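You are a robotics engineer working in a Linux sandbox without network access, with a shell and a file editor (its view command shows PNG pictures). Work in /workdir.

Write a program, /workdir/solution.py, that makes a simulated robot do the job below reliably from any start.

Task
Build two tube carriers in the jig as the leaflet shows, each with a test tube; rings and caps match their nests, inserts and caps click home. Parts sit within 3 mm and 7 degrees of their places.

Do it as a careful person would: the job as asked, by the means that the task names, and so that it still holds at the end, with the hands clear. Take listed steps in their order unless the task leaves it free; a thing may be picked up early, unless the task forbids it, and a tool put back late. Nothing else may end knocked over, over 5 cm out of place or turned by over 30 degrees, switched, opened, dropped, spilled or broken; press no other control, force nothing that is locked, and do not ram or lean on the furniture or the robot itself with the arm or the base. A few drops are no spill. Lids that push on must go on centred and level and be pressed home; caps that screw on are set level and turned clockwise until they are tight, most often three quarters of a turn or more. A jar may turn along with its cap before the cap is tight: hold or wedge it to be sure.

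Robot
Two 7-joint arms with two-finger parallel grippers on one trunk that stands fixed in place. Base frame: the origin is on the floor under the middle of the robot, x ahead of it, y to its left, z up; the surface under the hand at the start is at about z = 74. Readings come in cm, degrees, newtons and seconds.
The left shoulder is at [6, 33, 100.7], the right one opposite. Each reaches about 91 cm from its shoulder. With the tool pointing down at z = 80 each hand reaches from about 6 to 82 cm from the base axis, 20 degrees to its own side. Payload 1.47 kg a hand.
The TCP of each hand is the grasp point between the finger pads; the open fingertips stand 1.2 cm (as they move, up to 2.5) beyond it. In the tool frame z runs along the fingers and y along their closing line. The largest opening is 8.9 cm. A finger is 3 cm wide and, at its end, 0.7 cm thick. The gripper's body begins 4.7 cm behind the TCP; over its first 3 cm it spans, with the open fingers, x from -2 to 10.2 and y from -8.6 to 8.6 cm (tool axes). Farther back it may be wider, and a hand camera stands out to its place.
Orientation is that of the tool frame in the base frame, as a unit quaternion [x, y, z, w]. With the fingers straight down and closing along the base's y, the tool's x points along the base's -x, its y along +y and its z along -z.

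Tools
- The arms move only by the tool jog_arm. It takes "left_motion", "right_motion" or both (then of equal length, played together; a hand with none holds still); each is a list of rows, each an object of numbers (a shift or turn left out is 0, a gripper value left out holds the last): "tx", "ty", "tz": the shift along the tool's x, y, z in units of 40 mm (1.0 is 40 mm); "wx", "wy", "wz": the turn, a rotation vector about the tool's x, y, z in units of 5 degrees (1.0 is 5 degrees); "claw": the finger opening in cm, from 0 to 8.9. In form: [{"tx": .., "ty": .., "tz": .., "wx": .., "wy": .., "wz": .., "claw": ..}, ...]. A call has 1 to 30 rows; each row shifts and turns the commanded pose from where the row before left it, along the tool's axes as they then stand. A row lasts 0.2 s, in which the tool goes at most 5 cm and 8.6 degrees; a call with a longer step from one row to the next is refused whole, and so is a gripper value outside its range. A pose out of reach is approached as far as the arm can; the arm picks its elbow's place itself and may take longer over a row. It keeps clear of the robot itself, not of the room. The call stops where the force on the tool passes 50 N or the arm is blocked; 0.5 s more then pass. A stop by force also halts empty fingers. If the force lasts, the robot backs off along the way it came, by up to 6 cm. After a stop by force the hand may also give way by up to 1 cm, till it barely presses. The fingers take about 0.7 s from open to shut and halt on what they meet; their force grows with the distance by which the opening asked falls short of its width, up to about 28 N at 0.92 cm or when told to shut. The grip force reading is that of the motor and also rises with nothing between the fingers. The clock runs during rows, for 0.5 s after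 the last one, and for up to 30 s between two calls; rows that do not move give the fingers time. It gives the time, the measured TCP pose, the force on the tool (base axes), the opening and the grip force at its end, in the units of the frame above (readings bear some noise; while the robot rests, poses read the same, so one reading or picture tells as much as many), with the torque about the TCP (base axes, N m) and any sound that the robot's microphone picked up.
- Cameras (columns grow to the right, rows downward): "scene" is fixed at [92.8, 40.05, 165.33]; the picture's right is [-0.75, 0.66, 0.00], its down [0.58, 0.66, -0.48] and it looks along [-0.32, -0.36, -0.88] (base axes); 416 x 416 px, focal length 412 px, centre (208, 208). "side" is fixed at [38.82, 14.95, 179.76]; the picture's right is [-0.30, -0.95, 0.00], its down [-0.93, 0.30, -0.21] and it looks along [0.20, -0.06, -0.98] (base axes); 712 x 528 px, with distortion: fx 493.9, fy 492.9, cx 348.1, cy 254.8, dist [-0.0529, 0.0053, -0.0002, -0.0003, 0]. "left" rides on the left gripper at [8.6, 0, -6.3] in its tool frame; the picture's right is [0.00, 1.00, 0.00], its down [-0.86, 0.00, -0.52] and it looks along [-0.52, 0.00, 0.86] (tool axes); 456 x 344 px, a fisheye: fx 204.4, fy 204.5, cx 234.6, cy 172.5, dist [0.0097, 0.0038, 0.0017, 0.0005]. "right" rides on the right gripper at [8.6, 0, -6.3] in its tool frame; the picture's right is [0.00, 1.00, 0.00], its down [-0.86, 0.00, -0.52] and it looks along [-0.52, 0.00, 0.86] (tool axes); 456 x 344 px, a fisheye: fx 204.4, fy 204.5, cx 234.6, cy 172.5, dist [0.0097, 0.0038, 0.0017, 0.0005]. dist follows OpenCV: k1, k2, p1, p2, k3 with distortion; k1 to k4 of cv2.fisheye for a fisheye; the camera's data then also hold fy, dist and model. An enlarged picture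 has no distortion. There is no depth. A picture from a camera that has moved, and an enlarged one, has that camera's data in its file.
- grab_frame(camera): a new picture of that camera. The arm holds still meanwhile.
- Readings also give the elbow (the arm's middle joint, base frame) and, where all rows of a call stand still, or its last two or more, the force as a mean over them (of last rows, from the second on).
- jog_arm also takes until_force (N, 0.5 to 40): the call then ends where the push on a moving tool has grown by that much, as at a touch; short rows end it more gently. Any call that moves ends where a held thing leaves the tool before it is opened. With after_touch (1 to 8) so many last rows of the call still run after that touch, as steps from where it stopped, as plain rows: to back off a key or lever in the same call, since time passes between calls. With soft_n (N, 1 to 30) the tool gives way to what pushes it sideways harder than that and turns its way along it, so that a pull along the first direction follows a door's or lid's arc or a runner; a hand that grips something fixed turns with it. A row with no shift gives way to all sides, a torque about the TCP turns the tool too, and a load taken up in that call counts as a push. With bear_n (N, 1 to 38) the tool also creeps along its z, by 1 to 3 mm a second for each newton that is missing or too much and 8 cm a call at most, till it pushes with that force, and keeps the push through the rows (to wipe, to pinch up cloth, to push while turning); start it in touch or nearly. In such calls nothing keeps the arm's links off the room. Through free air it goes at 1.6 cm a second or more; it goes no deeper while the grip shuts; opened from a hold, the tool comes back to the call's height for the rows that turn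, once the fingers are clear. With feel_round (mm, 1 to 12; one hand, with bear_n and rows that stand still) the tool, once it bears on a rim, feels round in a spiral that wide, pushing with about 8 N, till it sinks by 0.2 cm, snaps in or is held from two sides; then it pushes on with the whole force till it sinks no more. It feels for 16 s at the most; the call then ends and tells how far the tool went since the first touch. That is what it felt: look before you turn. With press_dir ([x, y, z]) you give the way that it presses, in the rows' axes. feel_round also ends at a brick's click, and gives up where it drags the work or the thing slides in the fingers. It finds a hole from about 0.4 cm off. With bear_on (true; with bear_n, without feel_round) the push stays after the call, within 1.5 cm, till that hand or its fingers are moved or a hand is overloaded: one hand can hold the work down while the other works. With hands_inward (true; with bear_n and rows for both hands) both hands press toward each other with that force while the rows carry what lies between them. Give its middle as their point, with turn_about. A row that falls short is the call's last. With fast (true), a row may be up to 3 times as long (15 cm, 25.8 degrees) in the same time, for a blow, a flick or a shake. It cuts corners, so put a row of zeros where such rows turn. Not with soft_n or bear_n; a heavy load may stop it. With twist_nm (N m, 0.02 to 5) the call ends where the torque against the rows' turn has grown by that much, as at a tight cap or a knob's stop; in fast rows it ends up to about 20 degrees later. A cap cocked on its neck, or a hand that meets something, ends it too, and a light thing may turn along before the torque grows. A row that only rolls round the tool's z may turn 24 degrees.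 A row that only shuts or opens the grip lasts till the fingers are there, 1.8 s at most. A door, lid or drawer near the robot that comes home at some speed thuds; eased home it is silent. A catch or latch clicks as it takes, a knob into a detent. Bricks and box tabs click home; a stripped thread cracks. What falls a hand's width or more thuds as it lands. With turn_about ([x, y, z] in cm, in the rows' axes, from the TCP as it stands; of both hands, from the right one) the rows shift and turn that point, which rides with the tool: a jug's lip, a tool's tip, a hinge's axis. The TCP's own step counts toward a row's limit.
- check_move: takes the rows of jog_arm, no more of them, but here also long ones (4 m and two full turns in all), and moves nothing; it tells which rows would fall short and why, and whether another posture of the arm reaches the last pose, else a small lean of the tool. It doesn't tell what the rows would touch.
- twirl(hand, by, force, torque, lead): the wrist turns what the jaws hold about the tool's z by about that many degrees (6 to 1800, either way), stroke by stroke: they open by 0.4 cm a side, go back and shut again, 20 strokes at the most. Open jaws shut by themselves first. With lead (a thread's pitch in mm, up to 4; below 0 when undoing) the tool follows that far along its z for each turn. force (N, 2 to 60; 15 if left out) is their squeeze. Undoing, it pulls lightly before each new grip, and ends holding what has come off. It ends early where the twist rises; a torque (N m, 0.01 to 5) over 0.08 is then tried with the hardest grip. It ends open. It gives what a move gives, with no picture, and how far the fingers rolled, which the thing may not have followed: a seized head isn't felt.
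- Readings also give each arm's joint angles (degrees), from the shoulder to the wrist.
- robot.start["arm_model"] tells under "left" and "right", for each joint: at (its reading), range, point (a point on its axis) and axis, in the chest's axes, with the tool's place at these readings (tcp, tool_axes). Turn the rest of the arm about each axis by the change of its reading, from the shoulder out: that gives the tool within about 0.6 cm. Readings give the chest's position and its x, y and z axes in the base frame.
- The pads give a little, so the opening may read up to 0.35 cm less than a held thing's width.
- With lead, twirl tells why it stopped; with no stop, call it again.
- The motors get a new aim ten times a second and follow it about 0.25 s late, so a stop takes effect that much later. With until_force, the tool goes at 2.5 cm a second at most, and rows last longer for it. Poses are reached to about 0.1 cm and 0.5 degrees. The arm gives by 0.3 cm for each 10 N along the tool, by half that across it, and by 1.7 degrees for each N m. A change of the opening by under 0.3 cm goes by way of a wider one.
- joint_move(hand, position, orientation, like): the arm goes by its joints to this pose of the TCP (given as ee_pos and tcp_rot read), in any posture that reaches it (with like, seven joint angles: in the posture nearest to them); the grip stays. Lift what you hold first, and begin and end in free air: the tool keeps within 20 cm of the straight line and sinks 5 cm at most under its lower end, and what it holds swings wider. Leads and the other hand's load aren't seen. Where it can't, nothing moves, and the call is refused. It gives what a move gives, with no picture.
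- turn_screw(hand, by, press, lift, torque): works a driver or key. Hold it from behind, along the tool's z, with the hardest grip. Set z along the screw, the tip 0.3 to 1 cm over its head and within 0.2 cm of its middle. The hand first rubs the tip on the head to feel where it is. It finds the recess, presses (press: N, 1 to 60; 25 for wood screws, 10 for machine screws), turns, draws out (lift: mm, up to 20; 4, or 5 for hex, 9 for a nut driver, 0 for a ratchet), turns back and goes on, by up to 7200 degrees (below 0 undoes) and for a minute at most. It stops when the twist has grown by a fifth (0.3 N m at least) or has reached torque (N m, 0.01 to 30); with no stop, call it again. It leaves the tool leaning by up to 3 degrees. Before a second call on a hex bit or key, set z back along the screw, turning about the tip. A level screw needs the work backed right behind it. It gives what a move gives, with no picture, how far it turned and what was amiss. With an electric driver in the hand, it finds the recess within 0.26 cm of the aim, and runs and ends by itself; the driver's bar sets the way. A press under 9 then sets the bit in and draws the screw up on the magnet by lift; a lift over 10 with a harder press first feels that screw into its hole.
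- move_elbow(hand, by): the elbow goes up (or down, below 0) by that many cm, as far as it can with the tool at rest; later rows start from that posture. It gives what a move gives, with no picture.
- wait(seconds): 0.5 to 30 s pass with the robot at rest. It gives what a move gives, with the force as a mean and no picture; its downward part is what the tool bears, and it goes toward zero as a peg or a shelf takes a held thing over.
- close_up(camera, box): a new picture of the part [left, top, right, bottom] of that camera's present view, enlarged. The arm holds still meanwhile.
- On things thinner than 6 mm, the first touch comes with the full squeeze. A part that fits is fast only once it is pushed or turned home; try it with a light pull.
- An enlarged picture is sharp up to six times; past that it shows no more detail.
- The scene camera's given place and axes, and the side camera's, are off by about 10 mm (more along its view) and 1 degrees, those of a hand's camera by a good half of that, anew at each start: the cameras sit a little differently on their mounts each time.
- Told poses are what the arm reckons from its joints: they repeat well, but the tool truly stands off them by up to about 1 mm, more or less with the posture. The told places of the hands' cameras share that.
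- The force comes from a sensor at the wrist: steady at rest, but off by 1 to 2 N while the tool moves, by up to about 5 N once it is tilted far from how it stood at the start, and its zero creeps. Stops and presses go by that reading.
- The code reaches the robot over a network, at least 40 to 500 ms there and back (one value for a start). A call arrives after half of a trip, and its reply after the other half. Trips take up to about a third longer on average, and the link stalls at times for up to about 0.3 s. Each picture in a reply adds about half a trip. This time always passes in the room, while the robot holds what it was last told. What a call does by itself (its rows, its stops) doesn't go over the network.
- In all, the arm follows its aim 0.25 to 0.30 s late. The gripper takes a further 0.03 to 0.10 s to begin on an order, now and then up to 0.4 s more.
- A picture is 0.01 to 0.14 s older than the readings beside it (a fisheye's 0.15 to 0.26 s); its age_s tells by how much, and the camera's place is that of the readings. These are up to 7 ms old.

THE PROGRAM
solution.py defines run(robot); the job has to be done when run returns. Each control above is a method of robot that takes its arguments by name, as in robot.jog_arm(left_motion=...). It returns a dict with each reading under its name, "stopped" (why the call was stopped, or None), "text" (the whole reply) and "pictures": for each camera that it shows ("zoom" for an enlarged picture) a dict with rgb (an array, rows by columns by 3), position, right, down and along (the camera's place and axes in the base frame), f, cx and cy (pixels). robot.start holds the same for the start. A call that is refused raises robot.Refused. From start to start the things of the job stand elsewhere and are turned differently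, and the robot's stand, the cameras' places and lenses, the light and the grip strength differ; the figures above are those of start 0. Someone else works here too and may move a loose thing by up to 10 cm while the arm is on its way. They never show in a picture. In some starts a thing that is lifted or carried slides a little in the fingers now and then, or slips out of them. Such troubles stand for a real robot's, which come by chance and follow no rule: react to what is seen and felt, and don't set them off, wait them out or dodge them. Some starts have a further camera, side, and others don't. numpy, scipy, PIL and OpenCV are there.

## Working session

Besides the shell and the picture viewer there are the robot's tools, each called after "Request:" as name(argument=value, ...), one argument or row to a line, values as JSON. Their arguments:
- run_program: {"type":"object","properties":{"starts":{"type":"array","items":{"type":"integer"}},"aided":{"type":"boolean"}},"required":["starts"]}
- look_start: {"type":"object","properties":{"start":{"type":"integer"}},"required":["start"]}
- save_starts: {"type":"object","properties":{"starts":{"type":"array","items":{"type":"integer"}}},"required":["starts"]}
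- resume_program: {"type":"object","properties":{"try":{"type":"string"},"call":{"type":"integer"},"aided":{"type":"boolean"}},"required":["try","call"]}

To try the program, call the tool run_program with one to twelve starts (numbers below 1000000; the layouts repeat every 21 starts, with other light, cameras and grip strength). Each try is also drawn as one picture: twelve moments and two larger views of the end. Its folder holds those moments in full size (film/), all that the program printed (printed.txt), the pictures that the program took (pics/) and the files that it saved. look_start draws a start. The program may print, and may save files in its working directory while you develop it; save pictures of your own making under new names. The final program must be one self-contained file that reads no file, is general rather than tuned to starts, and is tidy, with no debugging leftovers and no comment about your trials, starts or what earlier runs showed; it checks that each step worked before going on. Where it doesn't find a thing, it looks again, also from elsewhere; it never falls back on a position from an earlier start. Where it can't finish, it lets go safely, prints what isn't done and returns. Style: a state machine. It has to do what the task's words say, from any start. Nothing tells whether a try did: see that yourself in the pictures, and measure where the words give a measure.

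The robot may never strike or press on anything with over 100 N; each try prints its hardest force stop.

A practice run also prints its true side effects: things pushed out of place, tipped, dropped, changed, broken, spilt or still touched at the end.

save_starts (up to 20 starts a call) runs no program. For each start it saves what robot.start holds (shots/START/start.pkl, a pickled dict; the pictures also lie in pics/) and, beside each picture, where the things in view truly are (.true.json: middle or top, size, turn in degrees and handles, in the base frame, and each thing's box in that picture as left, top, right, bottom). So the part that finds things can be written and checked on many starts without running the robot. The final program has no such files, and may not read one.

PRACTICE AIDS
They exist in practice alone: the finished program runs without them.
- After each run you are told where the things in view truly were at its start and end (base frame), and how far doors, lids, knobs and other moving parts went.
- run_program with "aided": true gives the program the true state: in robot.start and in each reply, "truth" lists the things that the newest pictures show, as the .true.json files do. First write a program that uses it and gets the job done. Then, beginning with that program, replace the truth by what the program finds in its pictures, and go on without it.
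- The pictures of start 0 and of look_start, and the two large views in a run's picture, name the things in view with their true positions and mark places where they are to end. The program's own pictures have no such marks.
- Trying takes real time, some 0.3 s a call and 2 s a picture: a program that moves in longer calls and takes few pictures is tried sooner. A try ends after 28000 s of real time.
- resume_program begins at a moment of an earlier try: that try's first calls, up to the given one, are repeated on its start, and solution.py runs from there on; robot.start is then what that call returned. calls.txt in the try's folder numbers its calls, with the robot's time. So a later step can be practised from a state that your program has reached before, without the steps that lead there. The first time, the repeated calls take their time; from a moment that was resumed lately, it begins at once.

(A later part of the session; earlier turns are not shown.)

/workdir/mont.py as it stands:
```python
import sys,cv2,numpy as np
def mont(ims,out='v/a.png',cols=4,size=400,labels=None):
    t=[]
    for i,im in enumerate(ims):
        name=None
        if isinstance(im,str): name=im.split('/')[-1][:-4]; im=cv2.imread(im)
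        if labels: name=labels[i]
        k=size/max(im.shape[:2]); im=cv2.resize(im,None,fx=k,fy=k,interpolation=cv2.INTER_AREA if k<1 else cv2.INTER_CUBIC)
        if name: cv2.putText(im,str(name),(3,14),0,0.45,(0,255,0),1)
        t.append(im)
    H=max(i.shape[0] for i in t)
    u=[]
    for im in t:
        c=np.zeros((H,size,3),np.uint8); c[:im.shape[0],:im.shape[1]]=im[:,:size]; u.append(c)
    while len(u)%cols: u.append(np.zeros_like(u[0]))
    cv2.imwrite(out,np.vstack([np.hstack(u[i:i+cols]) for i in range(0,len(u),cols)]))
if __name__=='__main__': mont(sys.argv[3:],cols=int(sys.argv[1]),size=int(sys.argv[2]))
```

View /workdir/v/b.png

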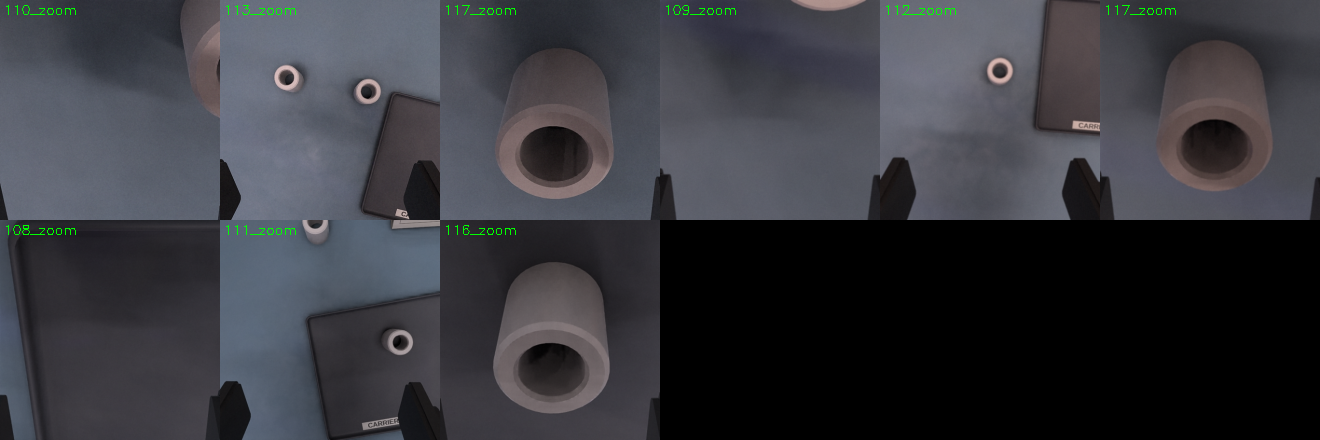

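Request:
run_program(
  starts=[2112,2113,2114,2115,2116,2117,2118,2119,2120],
)

```text
start 2112: the program ran to its end; ended at 607 s after 244 calls; force stops 0; side effects: none; picture: runs/032_start2112/film.png
truly, at the start (base frame, cm): carrier jig middle [49.4, 1.5, 75.0], turned -9.0 degrees; carrier foot middle [43.4, 13.3, 74.9], turned -32.0 degrees; ballast ring middle [69.6, 37.9, 74.4], turned -132.0 degrees; carrier body middle [53.7, 18.8, 76.2], turned -81.0 degrees; marker ring middle [46.5, -13.8, 74.5], turned -23.0 degrees; empty test tube middle [61.1, -23.5, 78.2], turned -76.0 degrees; carrier foot middle [65.9, -10.1, 74.9], turned 173.0 degrees; ballast ring middle [62.7, -1.3, 74.4], turned 168.0 degrees; carrier body middle [55.3, 44.5, 75.8], turned 171.0 degrees; marker ring middle [63.6, -39.2, 74.5], turned -28.0 degrees; empty test tube middle [43.0, -33.5, 77.8], turned 17.0 degrees; carrier insert middle [68.4, 1.6, 75.8], turned 173.0 degrees; test tube cap middle [55.4, -14.1, 74.8], turned 22.0 degrees; carrier insert middle [53.6, -22.9, 76.2], turned -144.0 degrees; test tube cap middle [64.1, -33.1, 75.2], turned 130.0 degrees; carrier parts tray middle [57.5, 19.5, 74.5], turned -90.0 degrees
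truly, at the end (base frame, cm): carrier jig middle [49.4, 1.5, 75.0], turned -9.0 degrees; carrier foot middle [53.4, 1.1, 76.5], turned -37.0 degrees; ballast ring middle [45.5, 2.3, 77.0], turned -174.0 degrees; carrier body middle [45.5, 2.3, 78.4], turned -102.0 degrees; marker ring middle [45.5, 2.3, 77.1], turned -12.0 degrees; empty test tube middle [45.6, 2.4, 81.5], turned -44.0 degrees; carrier foot middle [45.5, 2.3, 76.5], turned -168.0 degrees; ballast ring middle [53.4, 1.1, 77.0], turned 88.0 degrees; carrier body middle [53.4, 1.1, 78.4], turned 130.0 degrees; marker ring middle [53.4, 1.1, 77.1], turned 92.0 degrees; empty test tube middle [53.5, 1.2, 81.5], turned 54.0 degrees; carrier insert middle [45.5, 2.3, 79.2], turned -173.0 degrees; test tube cap middle [45.6, 2.4, 85.0], turned 14.0 degrees; carrier insert middle [53.4, 1.1, 79.2], turned -97.0 degrees; test tube cap middle [53.5, 1.2, 85.0], turned 161.0 degrees; ring and tube tray middle [57.5, -25.5, 75.4], turned -90.0 degrees
The steel ballast ring is not where it should be and will be looked for.
The yellow cap did not go in and will be lined up again.
Both carriers are built.

start 2113: the program ran to its end; ended at 555 s after 233 calls; force stops 0; side effects: none; picture: runs/032_start2113/film.png
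truly, at the start (base frame, cm): carrier jig middle [57.5, -8.0, 75.0], turned -90.0 degrees; carrier foot middle [42.6, 21.3, 74.9], turned 61.0 degrees; ballast ring middle [56.7, 14.2, 74.8], turned -90.0 degrees; carrier body middle [36.3, 17.7, 75.8], turned 7.0 degrees; marker ring middle [51.7, -33.0, 74.9], turned -76.0 degrees; empty test tube middle [40.1, -25.9, 77.8], turned -167.0 degrees; carrier foot middle [54.3, 22.8, 75.3], turned -24.0 degrees; ballast ring middle [53.3, 28.8, 74.4], turned -7.0 degrees; carrier body middle [40.0, -1.8, 75.8], turned 59.0 degrees; marker ring middle [44.6, -25.7, 74.5], turned 171.0 degrees; empty test tube middle [56.7, -40.0, 78.2], turned 41.0 degrees; carrier insert middle [42.9, -18.9, 75.8], turned 108.0 degrees; test tube cap middle [60.0, -37.2, 75.2], turned 3.0 degrees; carrier insert middle [43.3, -41.3, 75.8], turned -175.0 degrees; test tube cap middle [48.8, -7.8, 74.8], turned -158.0 degrees; carrier parts tray middle [57.5, 14.5, 74.5], turned -90.0 degrees
truly, at the end (base frame, cm): carrier jig middle [57.5, -8.0, 75.0], turned -90.0 degrees; carrier foot middle [57.8, -11.9, 76.5], turned 28.0 degrees; ballast ring middle [57.8, -11.9, 77.0], turned -113.0 degrees; carrier body middle [57.8, -11.9, 78.4], turned -8.0 degrees; marker ring middle [57.7, -4.1, 77.1], turned -36.0 degrees; empty test tube middle [57.8, -11.9, 81.5], turned -149.0 degrees; carrier foot middle [57.8, -4.0, 76.5], turned 40.0 degrees; ballast ring middle [57.8, -4.0, 77.0], turned 40.0 degrees; carrier body middle [57.7, -4.0, 78.4], turned 109.0 degrees; marker ring middle [57.8, -11.9, 77.1], turned -169.0 degrees; empty test tube middle [57.7, -3.9, 81.5], turned 78.0 degrees; carrier insert middle [57.8, -11.9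, 79.2], turned 139.0 degrees; test tube cap middle [57.7, -3.9, 85.0], turned 54.0 degrees; carrier insert middle [57.8, -4.0, 79.2], turned -133.0 degrees; test tube cap middle [57.8, -11.9, 85.0], turned -137.0 degrees; ring and tube tray middle [57.5, -30.5, 75.4], turned -90.0 degrees
The white body did not go in and will be lined up again.
Both carriers are built.

start 2114: the program ran to its end; ended at 518 s after 221 calls; force stops 0; side effects: none; picture: runs/032_start2114/film.png
truly, at the start (base frame, cm): carrier jig middle [66.3, -10.4, 75.0], turned 96.0 degrees; carrier foot middle [60.6, 31.0, 74.9], turned -178.0 degrees; ballast ring middle [42.2, -8.5, 74.4], turned 16.0 degrees; carrier body middle [73.6, 26.1, 75.8], turned 16.0 degrees; marker ring middle [77.5, -43.0, 74.5], turned -138.0 degrees; empty test tube middle [41.3, 0.9, 77.8], turned 141.0 degrees; carrier foot middle [50.8, 15.5, 74.9], turned 140.0 degrees; ballast ring middle [57.7, -16.5, 74.4], turned 140.0 degrees; carrier body middle [80.2, 36.4, 75.8], turned -4.0 degrees; marker ring middle [46.1, 3.1, 74.5], turned -13.0 degrees; empty test tube middle [63.4, -33.5, 78.2], turned -90.0 degrees; carrier insert middle [69.6, -37.8, 76.2], turned 138.0 degrees; test tube cap middle [72.9, -33.6, 74.8], turned 164.0 degrees; carrier insert middle [56.6, -36.6, 76.2], turned -81.0 degrees; test tube cap middle [64.8, -38.5, 75.2], turned 179.0 degrees; carrier parts tray middle [62.5, 14.5, 74.5], turned -90.0 degrees
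truly, at the end (base frame, cm): carrier jig middle [66.3, -10.4, 75.0], turned 96.0 degrees; carrier foot middle [65.7, -6.4, 76.5], turned 151.0 degrees; ballast ring middle [65.7, -6.4, 77.0], turned 8.0 degrees; carrier body middle [66.6, -14.3, 78.4], turned -56.0 degrees; marker ring middle [66.6, -14.3, 77.1], turned -114.0 degrees; empty test tube middle [65.7, -6.3, 81.5], turned 121.0 degrees; carrier foot middle [66.5, -14.3, 76.5], turned 159.0 degrees; ballast ring middle [66.6, -14.3, 77.0], turned 68.0 degrees; carrier body middle [65.7, -6.4, 78.4], turned -41.0 degrees; marker ring middle [65.7, -6.4, 77.1], turned -22.0 degrees; empty test tube middle [66.6, -14.3, 81.5], turned -73.0 degrees; carrier insert middle [65.7, -6.4, 79.2], turned 177.0 degrees; test tube cap middle [66.6, -14.3, 85.0], turned -179.0 degrees; carrier insert middle [66.5, -14.3, 79.2], turned -52.0 degrees; test tube cap middle [65.7, -6.3, 85.0], turned 109.0 degrees; ring and tube tray middle [62.5, -30.5, 75.4], turned -90.0 degrees
Both carriers are built.

start 2115: the program ran to its end; ended at 533 s after 223 calls; force stops 0; side effects: none; picture: runs/032_start2115/film.png
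truly, at the start (base frame, cm): carrier jig middle [52.3, -6.1, 75.0], turned -177.0 degrees; carrier foot middle [54.7, 33.6, 74.9], turned 52.0 degrees; ballast ring middle [34.2, 7.3, 74.4], turned 22.0 degrees; carrier body middle [50.6, 12.7, 76.2], turned -113.0 degrees; marker ring middle [41.7, -40.1, 74.5], turned -151.0 degrees; empty test tube middle [48.9, -18.1, 78.2], turned 41.0 degrees; carrier foot middle [59.1, 26.1, 75.3], turned 104.0 degrees; ballast ring middle [46.5, 27.3, 74.4], turned 161.0 degrees; carrier body middle [55.5, 19.2, 76.2], turned -26.0 degrees; marker ring middle [57.4, -39.4, 74.5], turned -66.0 degrees; empty test tube middle [57.4, -29.6, 78.2], turned 76.0 degrees; carrier insert middle [41.0, -22.5, 75.8], turned -178.0 degrees; test tube cap middle [63.2, -12.2, 74.8], turned 0.0 degrees; carrier insert middle [54.7, -18.7, 76.2], turned 145.0 degrees; test tube cap middle [68.4, -20.5, 74.8], turned 62.0 degrees; carrier parts tray middle [57.5, 19.5, 74.5], turned -90.0 degrees
truly, at the end (base frame, cm): carrier jig middle [52.3, -6.1, 75.0], turned -177.0 degrees; carrier foot middle [48.3, -6.5, 76.5], turned 12.0 degrees; ballast ring middle [56.3, -6.1, 77.0], turned -10.0 degrees; carrier body middle [48.3, -6.5, 78.4], turned -133.0 degrees; marker ring middle [56.3, -6.1, 77.1], turned -111.0 degrees; empty test tube middle [56.3, -6.2, 81.5], turned 50.0 degrees; carrier foot middle [56.3, -6.1, 76.5], turned 64.0 degrees; ballast ring middle [48.3, -6.5, 77.0], turned 116.0 degrees; carrier body middle [56.3, -6.1, 78.4], turned -50.0 degrees; marker ring middle [48.2, -6.6, 77.1], turned 53.0 degrees; empty test tube middle [48.3, -6.6, 81.5], turned 99.0 degrees; carrier insert middle [48.3, -6.5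, 79.2], turned -162.0 degrees; test tube cap middle [56.3, -6.1, 85.0], turned -79.0 degrees; carrier insert middle [56.3, -6.1, 79.2], turned 157.0 degrees; test tube cap middle [48.3, -6.6, 85.0], turned 94.0 degrees; ring and tube tray middle [57.5, -25.5, 75.4], turned -90.0 degrees
Both carriers are built.

start 2116: the program ran to its end; ended at 612 s after 234 calls; force stops 0; side effects: none; picture: runs/032_start2116/film.png
truly, at the start (base frame, cm): carrier jig middle [54.7, -3.4, 75.0], turned 57.0 degrees; carrier foot middle [59.8, 46.5, 74.9], turned 110.0 degrees; ballast ring middle [66.6, -2.2, 74.4], turned 121.0 degrees; carrier body middle [37.7, 22.5, 75.8], turned 73.0 degrees; marker ring middle [42.4, -18.8, 74.5], turned -163.0 degrees; empty test tube middle [42.0, 4.7, 77.8], turned -149.0 degrees; carrier foot middle [45.2, 33.5, 74.9], turned 82.0 degrees; ballast ring middle [49.6, 27.3, 74.8], turned 80.0 degrees; carrier body middle [75.9, 39.0, 75.8], turned 59.0 degrees; marker ring middle [48.4, -39.9, 74.5], turned 177.0 degrees; empty test tube middle [43.9, -32.4, 77.8], turned 117.0 degrees; carrier insert middle [54.7, -40.8, 75.8], turned -143.0 degrees; test tube cap middle [62.8, -30.5, 75.2], turned -60.0 degrees; carrier insert middle [75.5, -30.1, 75.8], turned -46.0 degrees; test tube cap middle [50.4, -20.5, 75.2], turned -126.0 degrees; carrier parts tray middle [57.5, 19.5, 74.5], turned -90.0 degrees
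truly, at the end (base frame, cm): carrier jig middle [54.7, -3.4, 75.0], turned 57.0 degrees; carrier foot middle [56.7, 0.1, 76.5], turned 63.0 degrees; ballast ring middle [56.8, 0.1, 77.0], turned 98.0 degrees; carrier body middle [52.4, -6.6, 78.4], turned 42.0 degrees; marker ring middle [52.4, -6.6, 77.1], turned -155.0 degrees; empty test tube middle [52.4, -6.6, 81.5], turned -168.0 degrees; carrier foot middle [52.4, -6.7, 76.5], turned 51.0 degrees; ballast ring middle [52.4, -6.6, 77.0], turned 38.0 degrees; carrier body middle [56.8, 0.1, 78.4], turned 21.0 degrees; marker ring middle [56.8, 0.1, 77.1], turned 159.0 degrees; empty test tube middle [56.7, 0.1, 81.5], turned 149.0 degrees; carrier insert middle [56.7, 0.1, 79.2], turned -102.0 degrees; test tube cap middle [52.4, -6.6, 85.0], turned -92.0 degrees; carrier insert middle [52.4, -6.7, 79.2], turned -19.0 degrees; test tube cap middle [56.7, 0.1, 85.0], turned -87.0 degrees; ring and tube tray middle [57.5, -25.5, 75.4], turned -90.0 degrees
Both carriers are built.

start 2117: the program ran to its end; ended at 660 s after 231 calls; force stops 0; side effects: none; picture: runs/032_start2117/film.png
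truly, at the start (base frame, cm): carrier jig middle [66.5, 0.6, 75.0], turned -88.0 degrees; carrier foot middle [75.4, 39.7, 74.9], turned 173.0 degrees; ballast ring middle [66.6, 26.2, 74.8], turned -35.0 degrees; carrier body middle [56.1, 17.7, 76.2], turned 35.0 degrees; marker ring middle [85.2, -25.5, 74.5], turned -138.0 degrees; empty test tube middle [52.3, -15.3, 77.8], turned 171.0 degrees; carrier foot middle [47.9, 11.2, 74.9], turned 158.0 degrees; ballast ring middle [42.4, 10.3, 74.4], turned -102.0 degrees; carrier body middle [60.6, 29.5, 76.2], turned -149.0 degrees; marker ring middle [45.3, 2.5, 74.5], turned 74.0 degrees; empty test tube middle [64.8, -17.1, 78.2], turned 47.0 degrees; carrier insert middle [39.7, -4.9, 75.8], turned -33.0 degrees; test tube cap middle [50.4, -40.1, 74.8], turned 127.0 degrees; carrier insert middle [66.5, -35.8, 75.8], turned 22.0 degrees; test tube cap middle [63.8, -23.2, 75.2], turned 120.0 degrees; ring and tube tray middle [62.5, -20.5, 75.4], turned -90.0 degrees
truly, at the end (base frame, cm): carrier jig middle [66.5, 0.6, 75.0], turned -88.0 degrees; carrier foot middle [66.9, -3.4, 76.5], turned 138.0 degrees; ballast ring middle [66.9, -3.5, 77.0], turned -57.0 degrees; carrier body middle [66.9, -3.5, 78.4], turned 7.0 degrees; marker ring middle [66.6, 4.6, 77.1], turned -111.0 degrees; empty test tube middle [66.7, 4.6, 81.5], turned 167.0 degrees; carrier foot middle [66.6, 4.6, 76.5], turned 162.0 degrees; ballast ring middle [66.6, 4.6, 77.0], turned -97.0 degrees; carrier body middle [66.6, 4.6, 78.4], turned -169.0 degrees; marker ring middle [66.8, -3.5, 77.1], turned 58.0 degrees; empty test tube middle [67.0, -3.5, 81.5], turned 58.0 degrees; carrier insert middle [66.6, 4.6, 79.2],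 turned -29.0 degrees; test tube cap middle [66.7, 4.6, 85.0], turned 168.0 degrees; carrier insert middle [66.9, -3.4, 79.2], turned 51.0 degrees; test tube cap middle [67.0, -3.5, 85.0], turned 169.0 degrees; carrier parts tray middle [62.5, 24.5, 74.5], turned -90.0 degrees
Both carriers are built.

start 2118: the program ran to its end; ended at 497 s after 221 calls; force stops 0; side effects: none; picture: runs/032_start2118/film.png
truly, at the start (base frame, cm): carrier jig middle [62.5, -3.0, 75.0], turned -90.0 degrees; carrier foot middle [71.3, 3.5, 74.9], turned -50.0 degrees; ballast ring middle [60.4, 22.2, 74.8], turned -117.0 degrees; carrier body middle [70.0, 12.7, 76.2], turned 145.0 degrees; marker ring middle [73.4, -8.0, 74.5], turned -177.0 degrees; empty test tube middle [52.3, -25.0, 77.8], turned -95.0 degrees; carrier foot middle [64.9, 44.7, 74.9], turned 30.0 degrees; ballast ring middle [63.7, 37.9, 74.4], turned -157.0 degrees; carrier body middle [54.1, 1.7, 75.8], turned -174.0 degrees; marker ring middle [72.0, -42.0, 74.5], turned -77.0 degrees; empty test tube middle [38.2, -19.9, 77.8], turned 179.0 degrees; carrier insert middle [63.7, -31.0, 76.2], turned 117.0 degrees; test tube cap middle [72.8, -2.9, 74.8], turned 61.0 degrees; carrier insert middle [40.9, -24.0, 75.8], turned 90.0 degrees; test tube cap middle [72.1, -27.9, 75.2], turned -106.0 degrees; carrier parts tray middle [62.5, 19.5, 74.5], turned -90.0 degrees
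truly, at the end (base frame, cm): carrier jig middle [62.5, -3.0, 75.0], turned -90.0 degrees; carrier foot middle [62.7, 1.0, 76.5], turned -76.0 degrees; ballast ring middle [62.8, -7.0, 77.0], turned -143.0 degrees; carrier body middle [62.8, -7.0, 78.4], turned 127.0 degrees; marker ring middle [62.8, 1.1, 77.1], turned 163.0 degrees; empty test tube middle [62.8, 1.1, 81.5], turned -83.0 degrees; carrier foot middle [62.7, -7.0, 76.5], turned -17.0 degrees; ballast ring middle [62.8, 1.1, 77.0], turned 168.0 degrees; carrier body middle [62.8, 1.1, 78.4], turned 168.0 degrees; marker ring middle [62.8, -7.0, 77.1], turned -46.0 degrees; empty test tube middle [62.8, -6.9, 81.5], turned -178.0 degrees; carrier insert middle [62.7, -7.0, 79.2], turned 121.0 degrees; test tube cap middle [62.8, 1.1, 85.0], turned 67.0 degrees; carrier insert middle [62.7, 1.0, 79.2], turned 117.0 degrees; test tube cap middle [62.8, -6.9, 85.0], turned -85.0 degrees; ring and tube tray middle [63.9, -24.7, 75.4], turned -85.0 degrees
Both carriers are built.

start 2119: the program ran to its end; ended at 525 s after 224 calls; force stops 0; side effects: none; picture: runs/032_start2119/film.png
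truly, at the start (base frame, cm): carrier jig middle [57.5, -3.0, 75.0], turned -90.0 degrees; carrier foot middle [36.8, 26.4, 74.9], turned 128.0 degrees; ballast ring middle [48.3, 5.7, 74.4], turned 97.0 degrees; carrier body middle [36.1, 12.7, 75.8], turned -123.0 degrees; marker ring middle [37.0, -38.3, 74.5], turned 21.0 degrees; empty test tube middle [81.7, -31.3, 77.8], turned -81.0 degrees; carrier foot middle [70.0, 38.4, 74.9], turned 108.0 degrees; ballast ring middle [65.5, -4.0, 74.4], turned -149.0 degrees; carrier body middle [52.7, 22.2, 76.2], turned 132.0 degrees; marker ring middle [72.1, -38.7, 74.5], turned -116.0 degrees; empty test tube middle [65.3, -26.3, 78.2], turned 36.0 degrees; carrier insert middle [59.4, -37.2, 75.8], turned 22.0 degrees; test tube cap middle [61.6, -45.0, 74.8], turned 1.0 degrees; carrier insert middle [39.8, -16.0, 75.8], turned -163.0 degrees; test tube cap middle [66.9, 2.1, 74.8], turned 44.0 degrees; carrier parts tray middle [57.5, 19.5, 74.5], turned -90.0 degrees
truly, at the end (base frame, cm): carrier jig middle [57.5, -3.0, 75.0], turned -90.0 degrees; carrier foot middle [57.7, 1.0, 76.5], turned 109.0 degrees; ballast ring middle [57.7, -7.0, 77.0], turned 43.0 degrees; carrier body middle [57.7, -7.0, 78.4], turned -151.0 degrees; marker ring middle [57.8, 1.1, 77.1], turned 64.0 degrees; empty test tube middle [57.8, -7.0, 81.5], turned -56.0 degrees; carrier foot middle [57.8, -7.0, 76.5], turned 66.0 degrees; ballast ring middle [57.8, 1.1, 77.0], turned -122.0 degrees; carrier body middle [57.8, 1.1, 78.4], turned 113.0 degrees; marker ring middle [57.8, -6.9, 77.1], turned -84.0 degrees; empty test tube middle [57.6, 1.0, 81.5], turned 63.0 degrees; carrier insert middle [57.8, -7.0, 79.2],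 turned 25.0 degrees; test tube cap middle [57.7, 1.0, 85.0], turned 48.0 degrees; carrier insert middle [57.7, 1.0, 79.2], turned -140.0 degrees; test tube cap middle [57.8, -7.0, 85.0], turned 42.0 degrees; ring and tube tray middle [57.5, -25.5, 75.4], turned -90.0 degrees
Both carriers are built.

start 2120: the program ran to its end; ended at 553 s after 232 calls; force stops 0; side effects: none; picture: runs/032_start2120/film.png
truly, at the start (base frame, cm): carrier jig middle [59.2, -14.5, 75.0], turned 0.0 degrees; carrier foot middle [58.6, -2.1, 74.9], turned 147.0 degrees; ballast ring middle [70.5, 0.5, 74.4], turned -150.0 degrees; carrier body middle [65.2, 0.4, 75.8], turned -178.0 degrees; marker ring middle [63.6, -35.5, 74.9], turned 101.0 degrees; empty test tube middle [55.3, -37.0, 78.2], turned -55.0 degrees; carrier foot middle [47.3, 16.7, 74.9], turned -99.0 degrees; ballast ring middle [41.3, 18.0, 74.4], turned -55.0 degrees; carrier body middle [48.5, 0.1, 75.8], turned 140.0 degrees; marker ring middle [76.1, -45.6, 74.5], turned 153.0 degrees; empty test tube middle [69.6, -9.6, 77.8], turned -6.0 degrees; carrier insert middle [42.4, -29.4, 75.8], turned 60.0 degrees; test tube cap middle [57.2, -43.2, 74.8], turned 1.0 degrees; carrier insert middle [71.6, -16.1, 75.8], turned -174.0 degrees; test tube cap middle [73.4, -24.9, 74.8], turned -180.0 degrees; carrier parts tray middle [62.5, 14.5, 74.5], turned -90.0 degrees
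truly, at the end (base frame, cm): carrier jig middle [59.2, -14.5, 75.0], turned 0.0 degrees; carrier foot middle [63.3, -14.3, 76.5], turned 135.0 degrees; ballast ring middle [55.2, -14.2, 77.0], turned -176.0 degrees; carrier body middle [63.3, -14.3, 78.4], turned 110.0 degrees; marker ring middle [55.2, -14.2, 77.1], turned 136.0 degrees; empty test tube middle [55.3, -14.3, 81.5], turned -56.0 degrees; carrier foot middle [55.2, -14.3, 76.5], turned -123.0 degrees; ballast ring middle [63.3, -14.3, 77.0], turned -91.0 degrees; carrier body middle [55.2, -14.2, 78.4], turned 132.0 degrees; marker ring middle [63.3, -14.3, 77.1], turned -177.0 degrees; empty test tube middle [63.3, -14.2, 81.5], turned -6.0 degrees; carrier insert middle [55.2, -14.3, 79.2], turned 76.0 degrees; test tube cap middle [55.3, -14.3, 85.0], turned 136.0 degrees; carrier insert middle [63.3, -14.3, 79.2], turned 150.0 degrees; test tube cap middle [63.3, -14.2, 85.0], turned -158.0 degrees; ring and tube tray middle [62.5, -30.5, 75.4], turned -90.0 degrees
Both carriers are built.
```

```bash
cd /workdir; python3 - <<'E'
import glob
from mont import mont
runs=sorted(glob.glob('runs/032_start*'))
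P=sorted(glob.glob('runs/032_start2112/pics/*_zoom.png'))
mont([sorted(glob.glob(r+'/pics/*_zoom.png'))[-1] for r in runs]+P[22:31],cols=6,size=225,labels=[r[-4:] for r in runs]+['2112 '+p.split('/')[-1][:3] for p in P[22:31]])
E
cmp solution.py final_031.py && cmp solution.py runs/032_start2120/solution.py && echo same; grep -n -i -E "open\(|truth|pickle|imwrite|debug|todo|start [0-9]|\btrial|print\(" solution.py | cut -c1-150; cat runs/03[12]_start*/printed.txt | sort | uniq -c
```

```text
same
1893:        print(f"The {self.part} is not where it should be and will be looked for.")
1990:            print(f"The {self.part} has slipped out of the fingers.")
2093:        print(f"The {self.part} did not go in and will be lined up again.")
2194:            print(f"Stopped, since {self.trouble}. Not done: {', '.join(left) or 'the whole job'}.")
2196:            print("All parts are in the jig." if flaws else "Both carriers are built.")
2198:            print(flaw)
     21 Both carriers are built.
      1 The steel ballast ring has slipped out of the fingers.
      3 The steel ballast ring is not where it should be and will be looked for.
      1 The white body did not go in and will be lined up again.
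      3 The white body is not where it should be and will be looked for.
      1 The yellow cap did not go in and will be lined up again.
```

View /workdir/v/a.png

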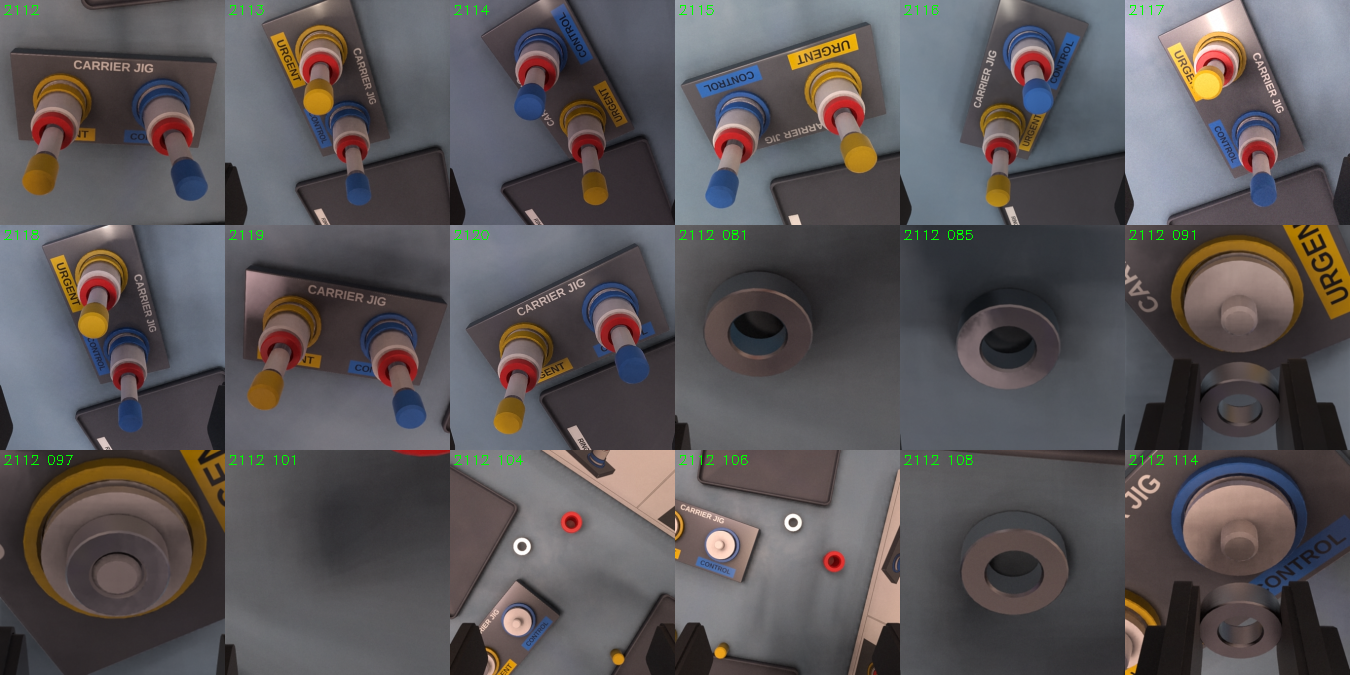

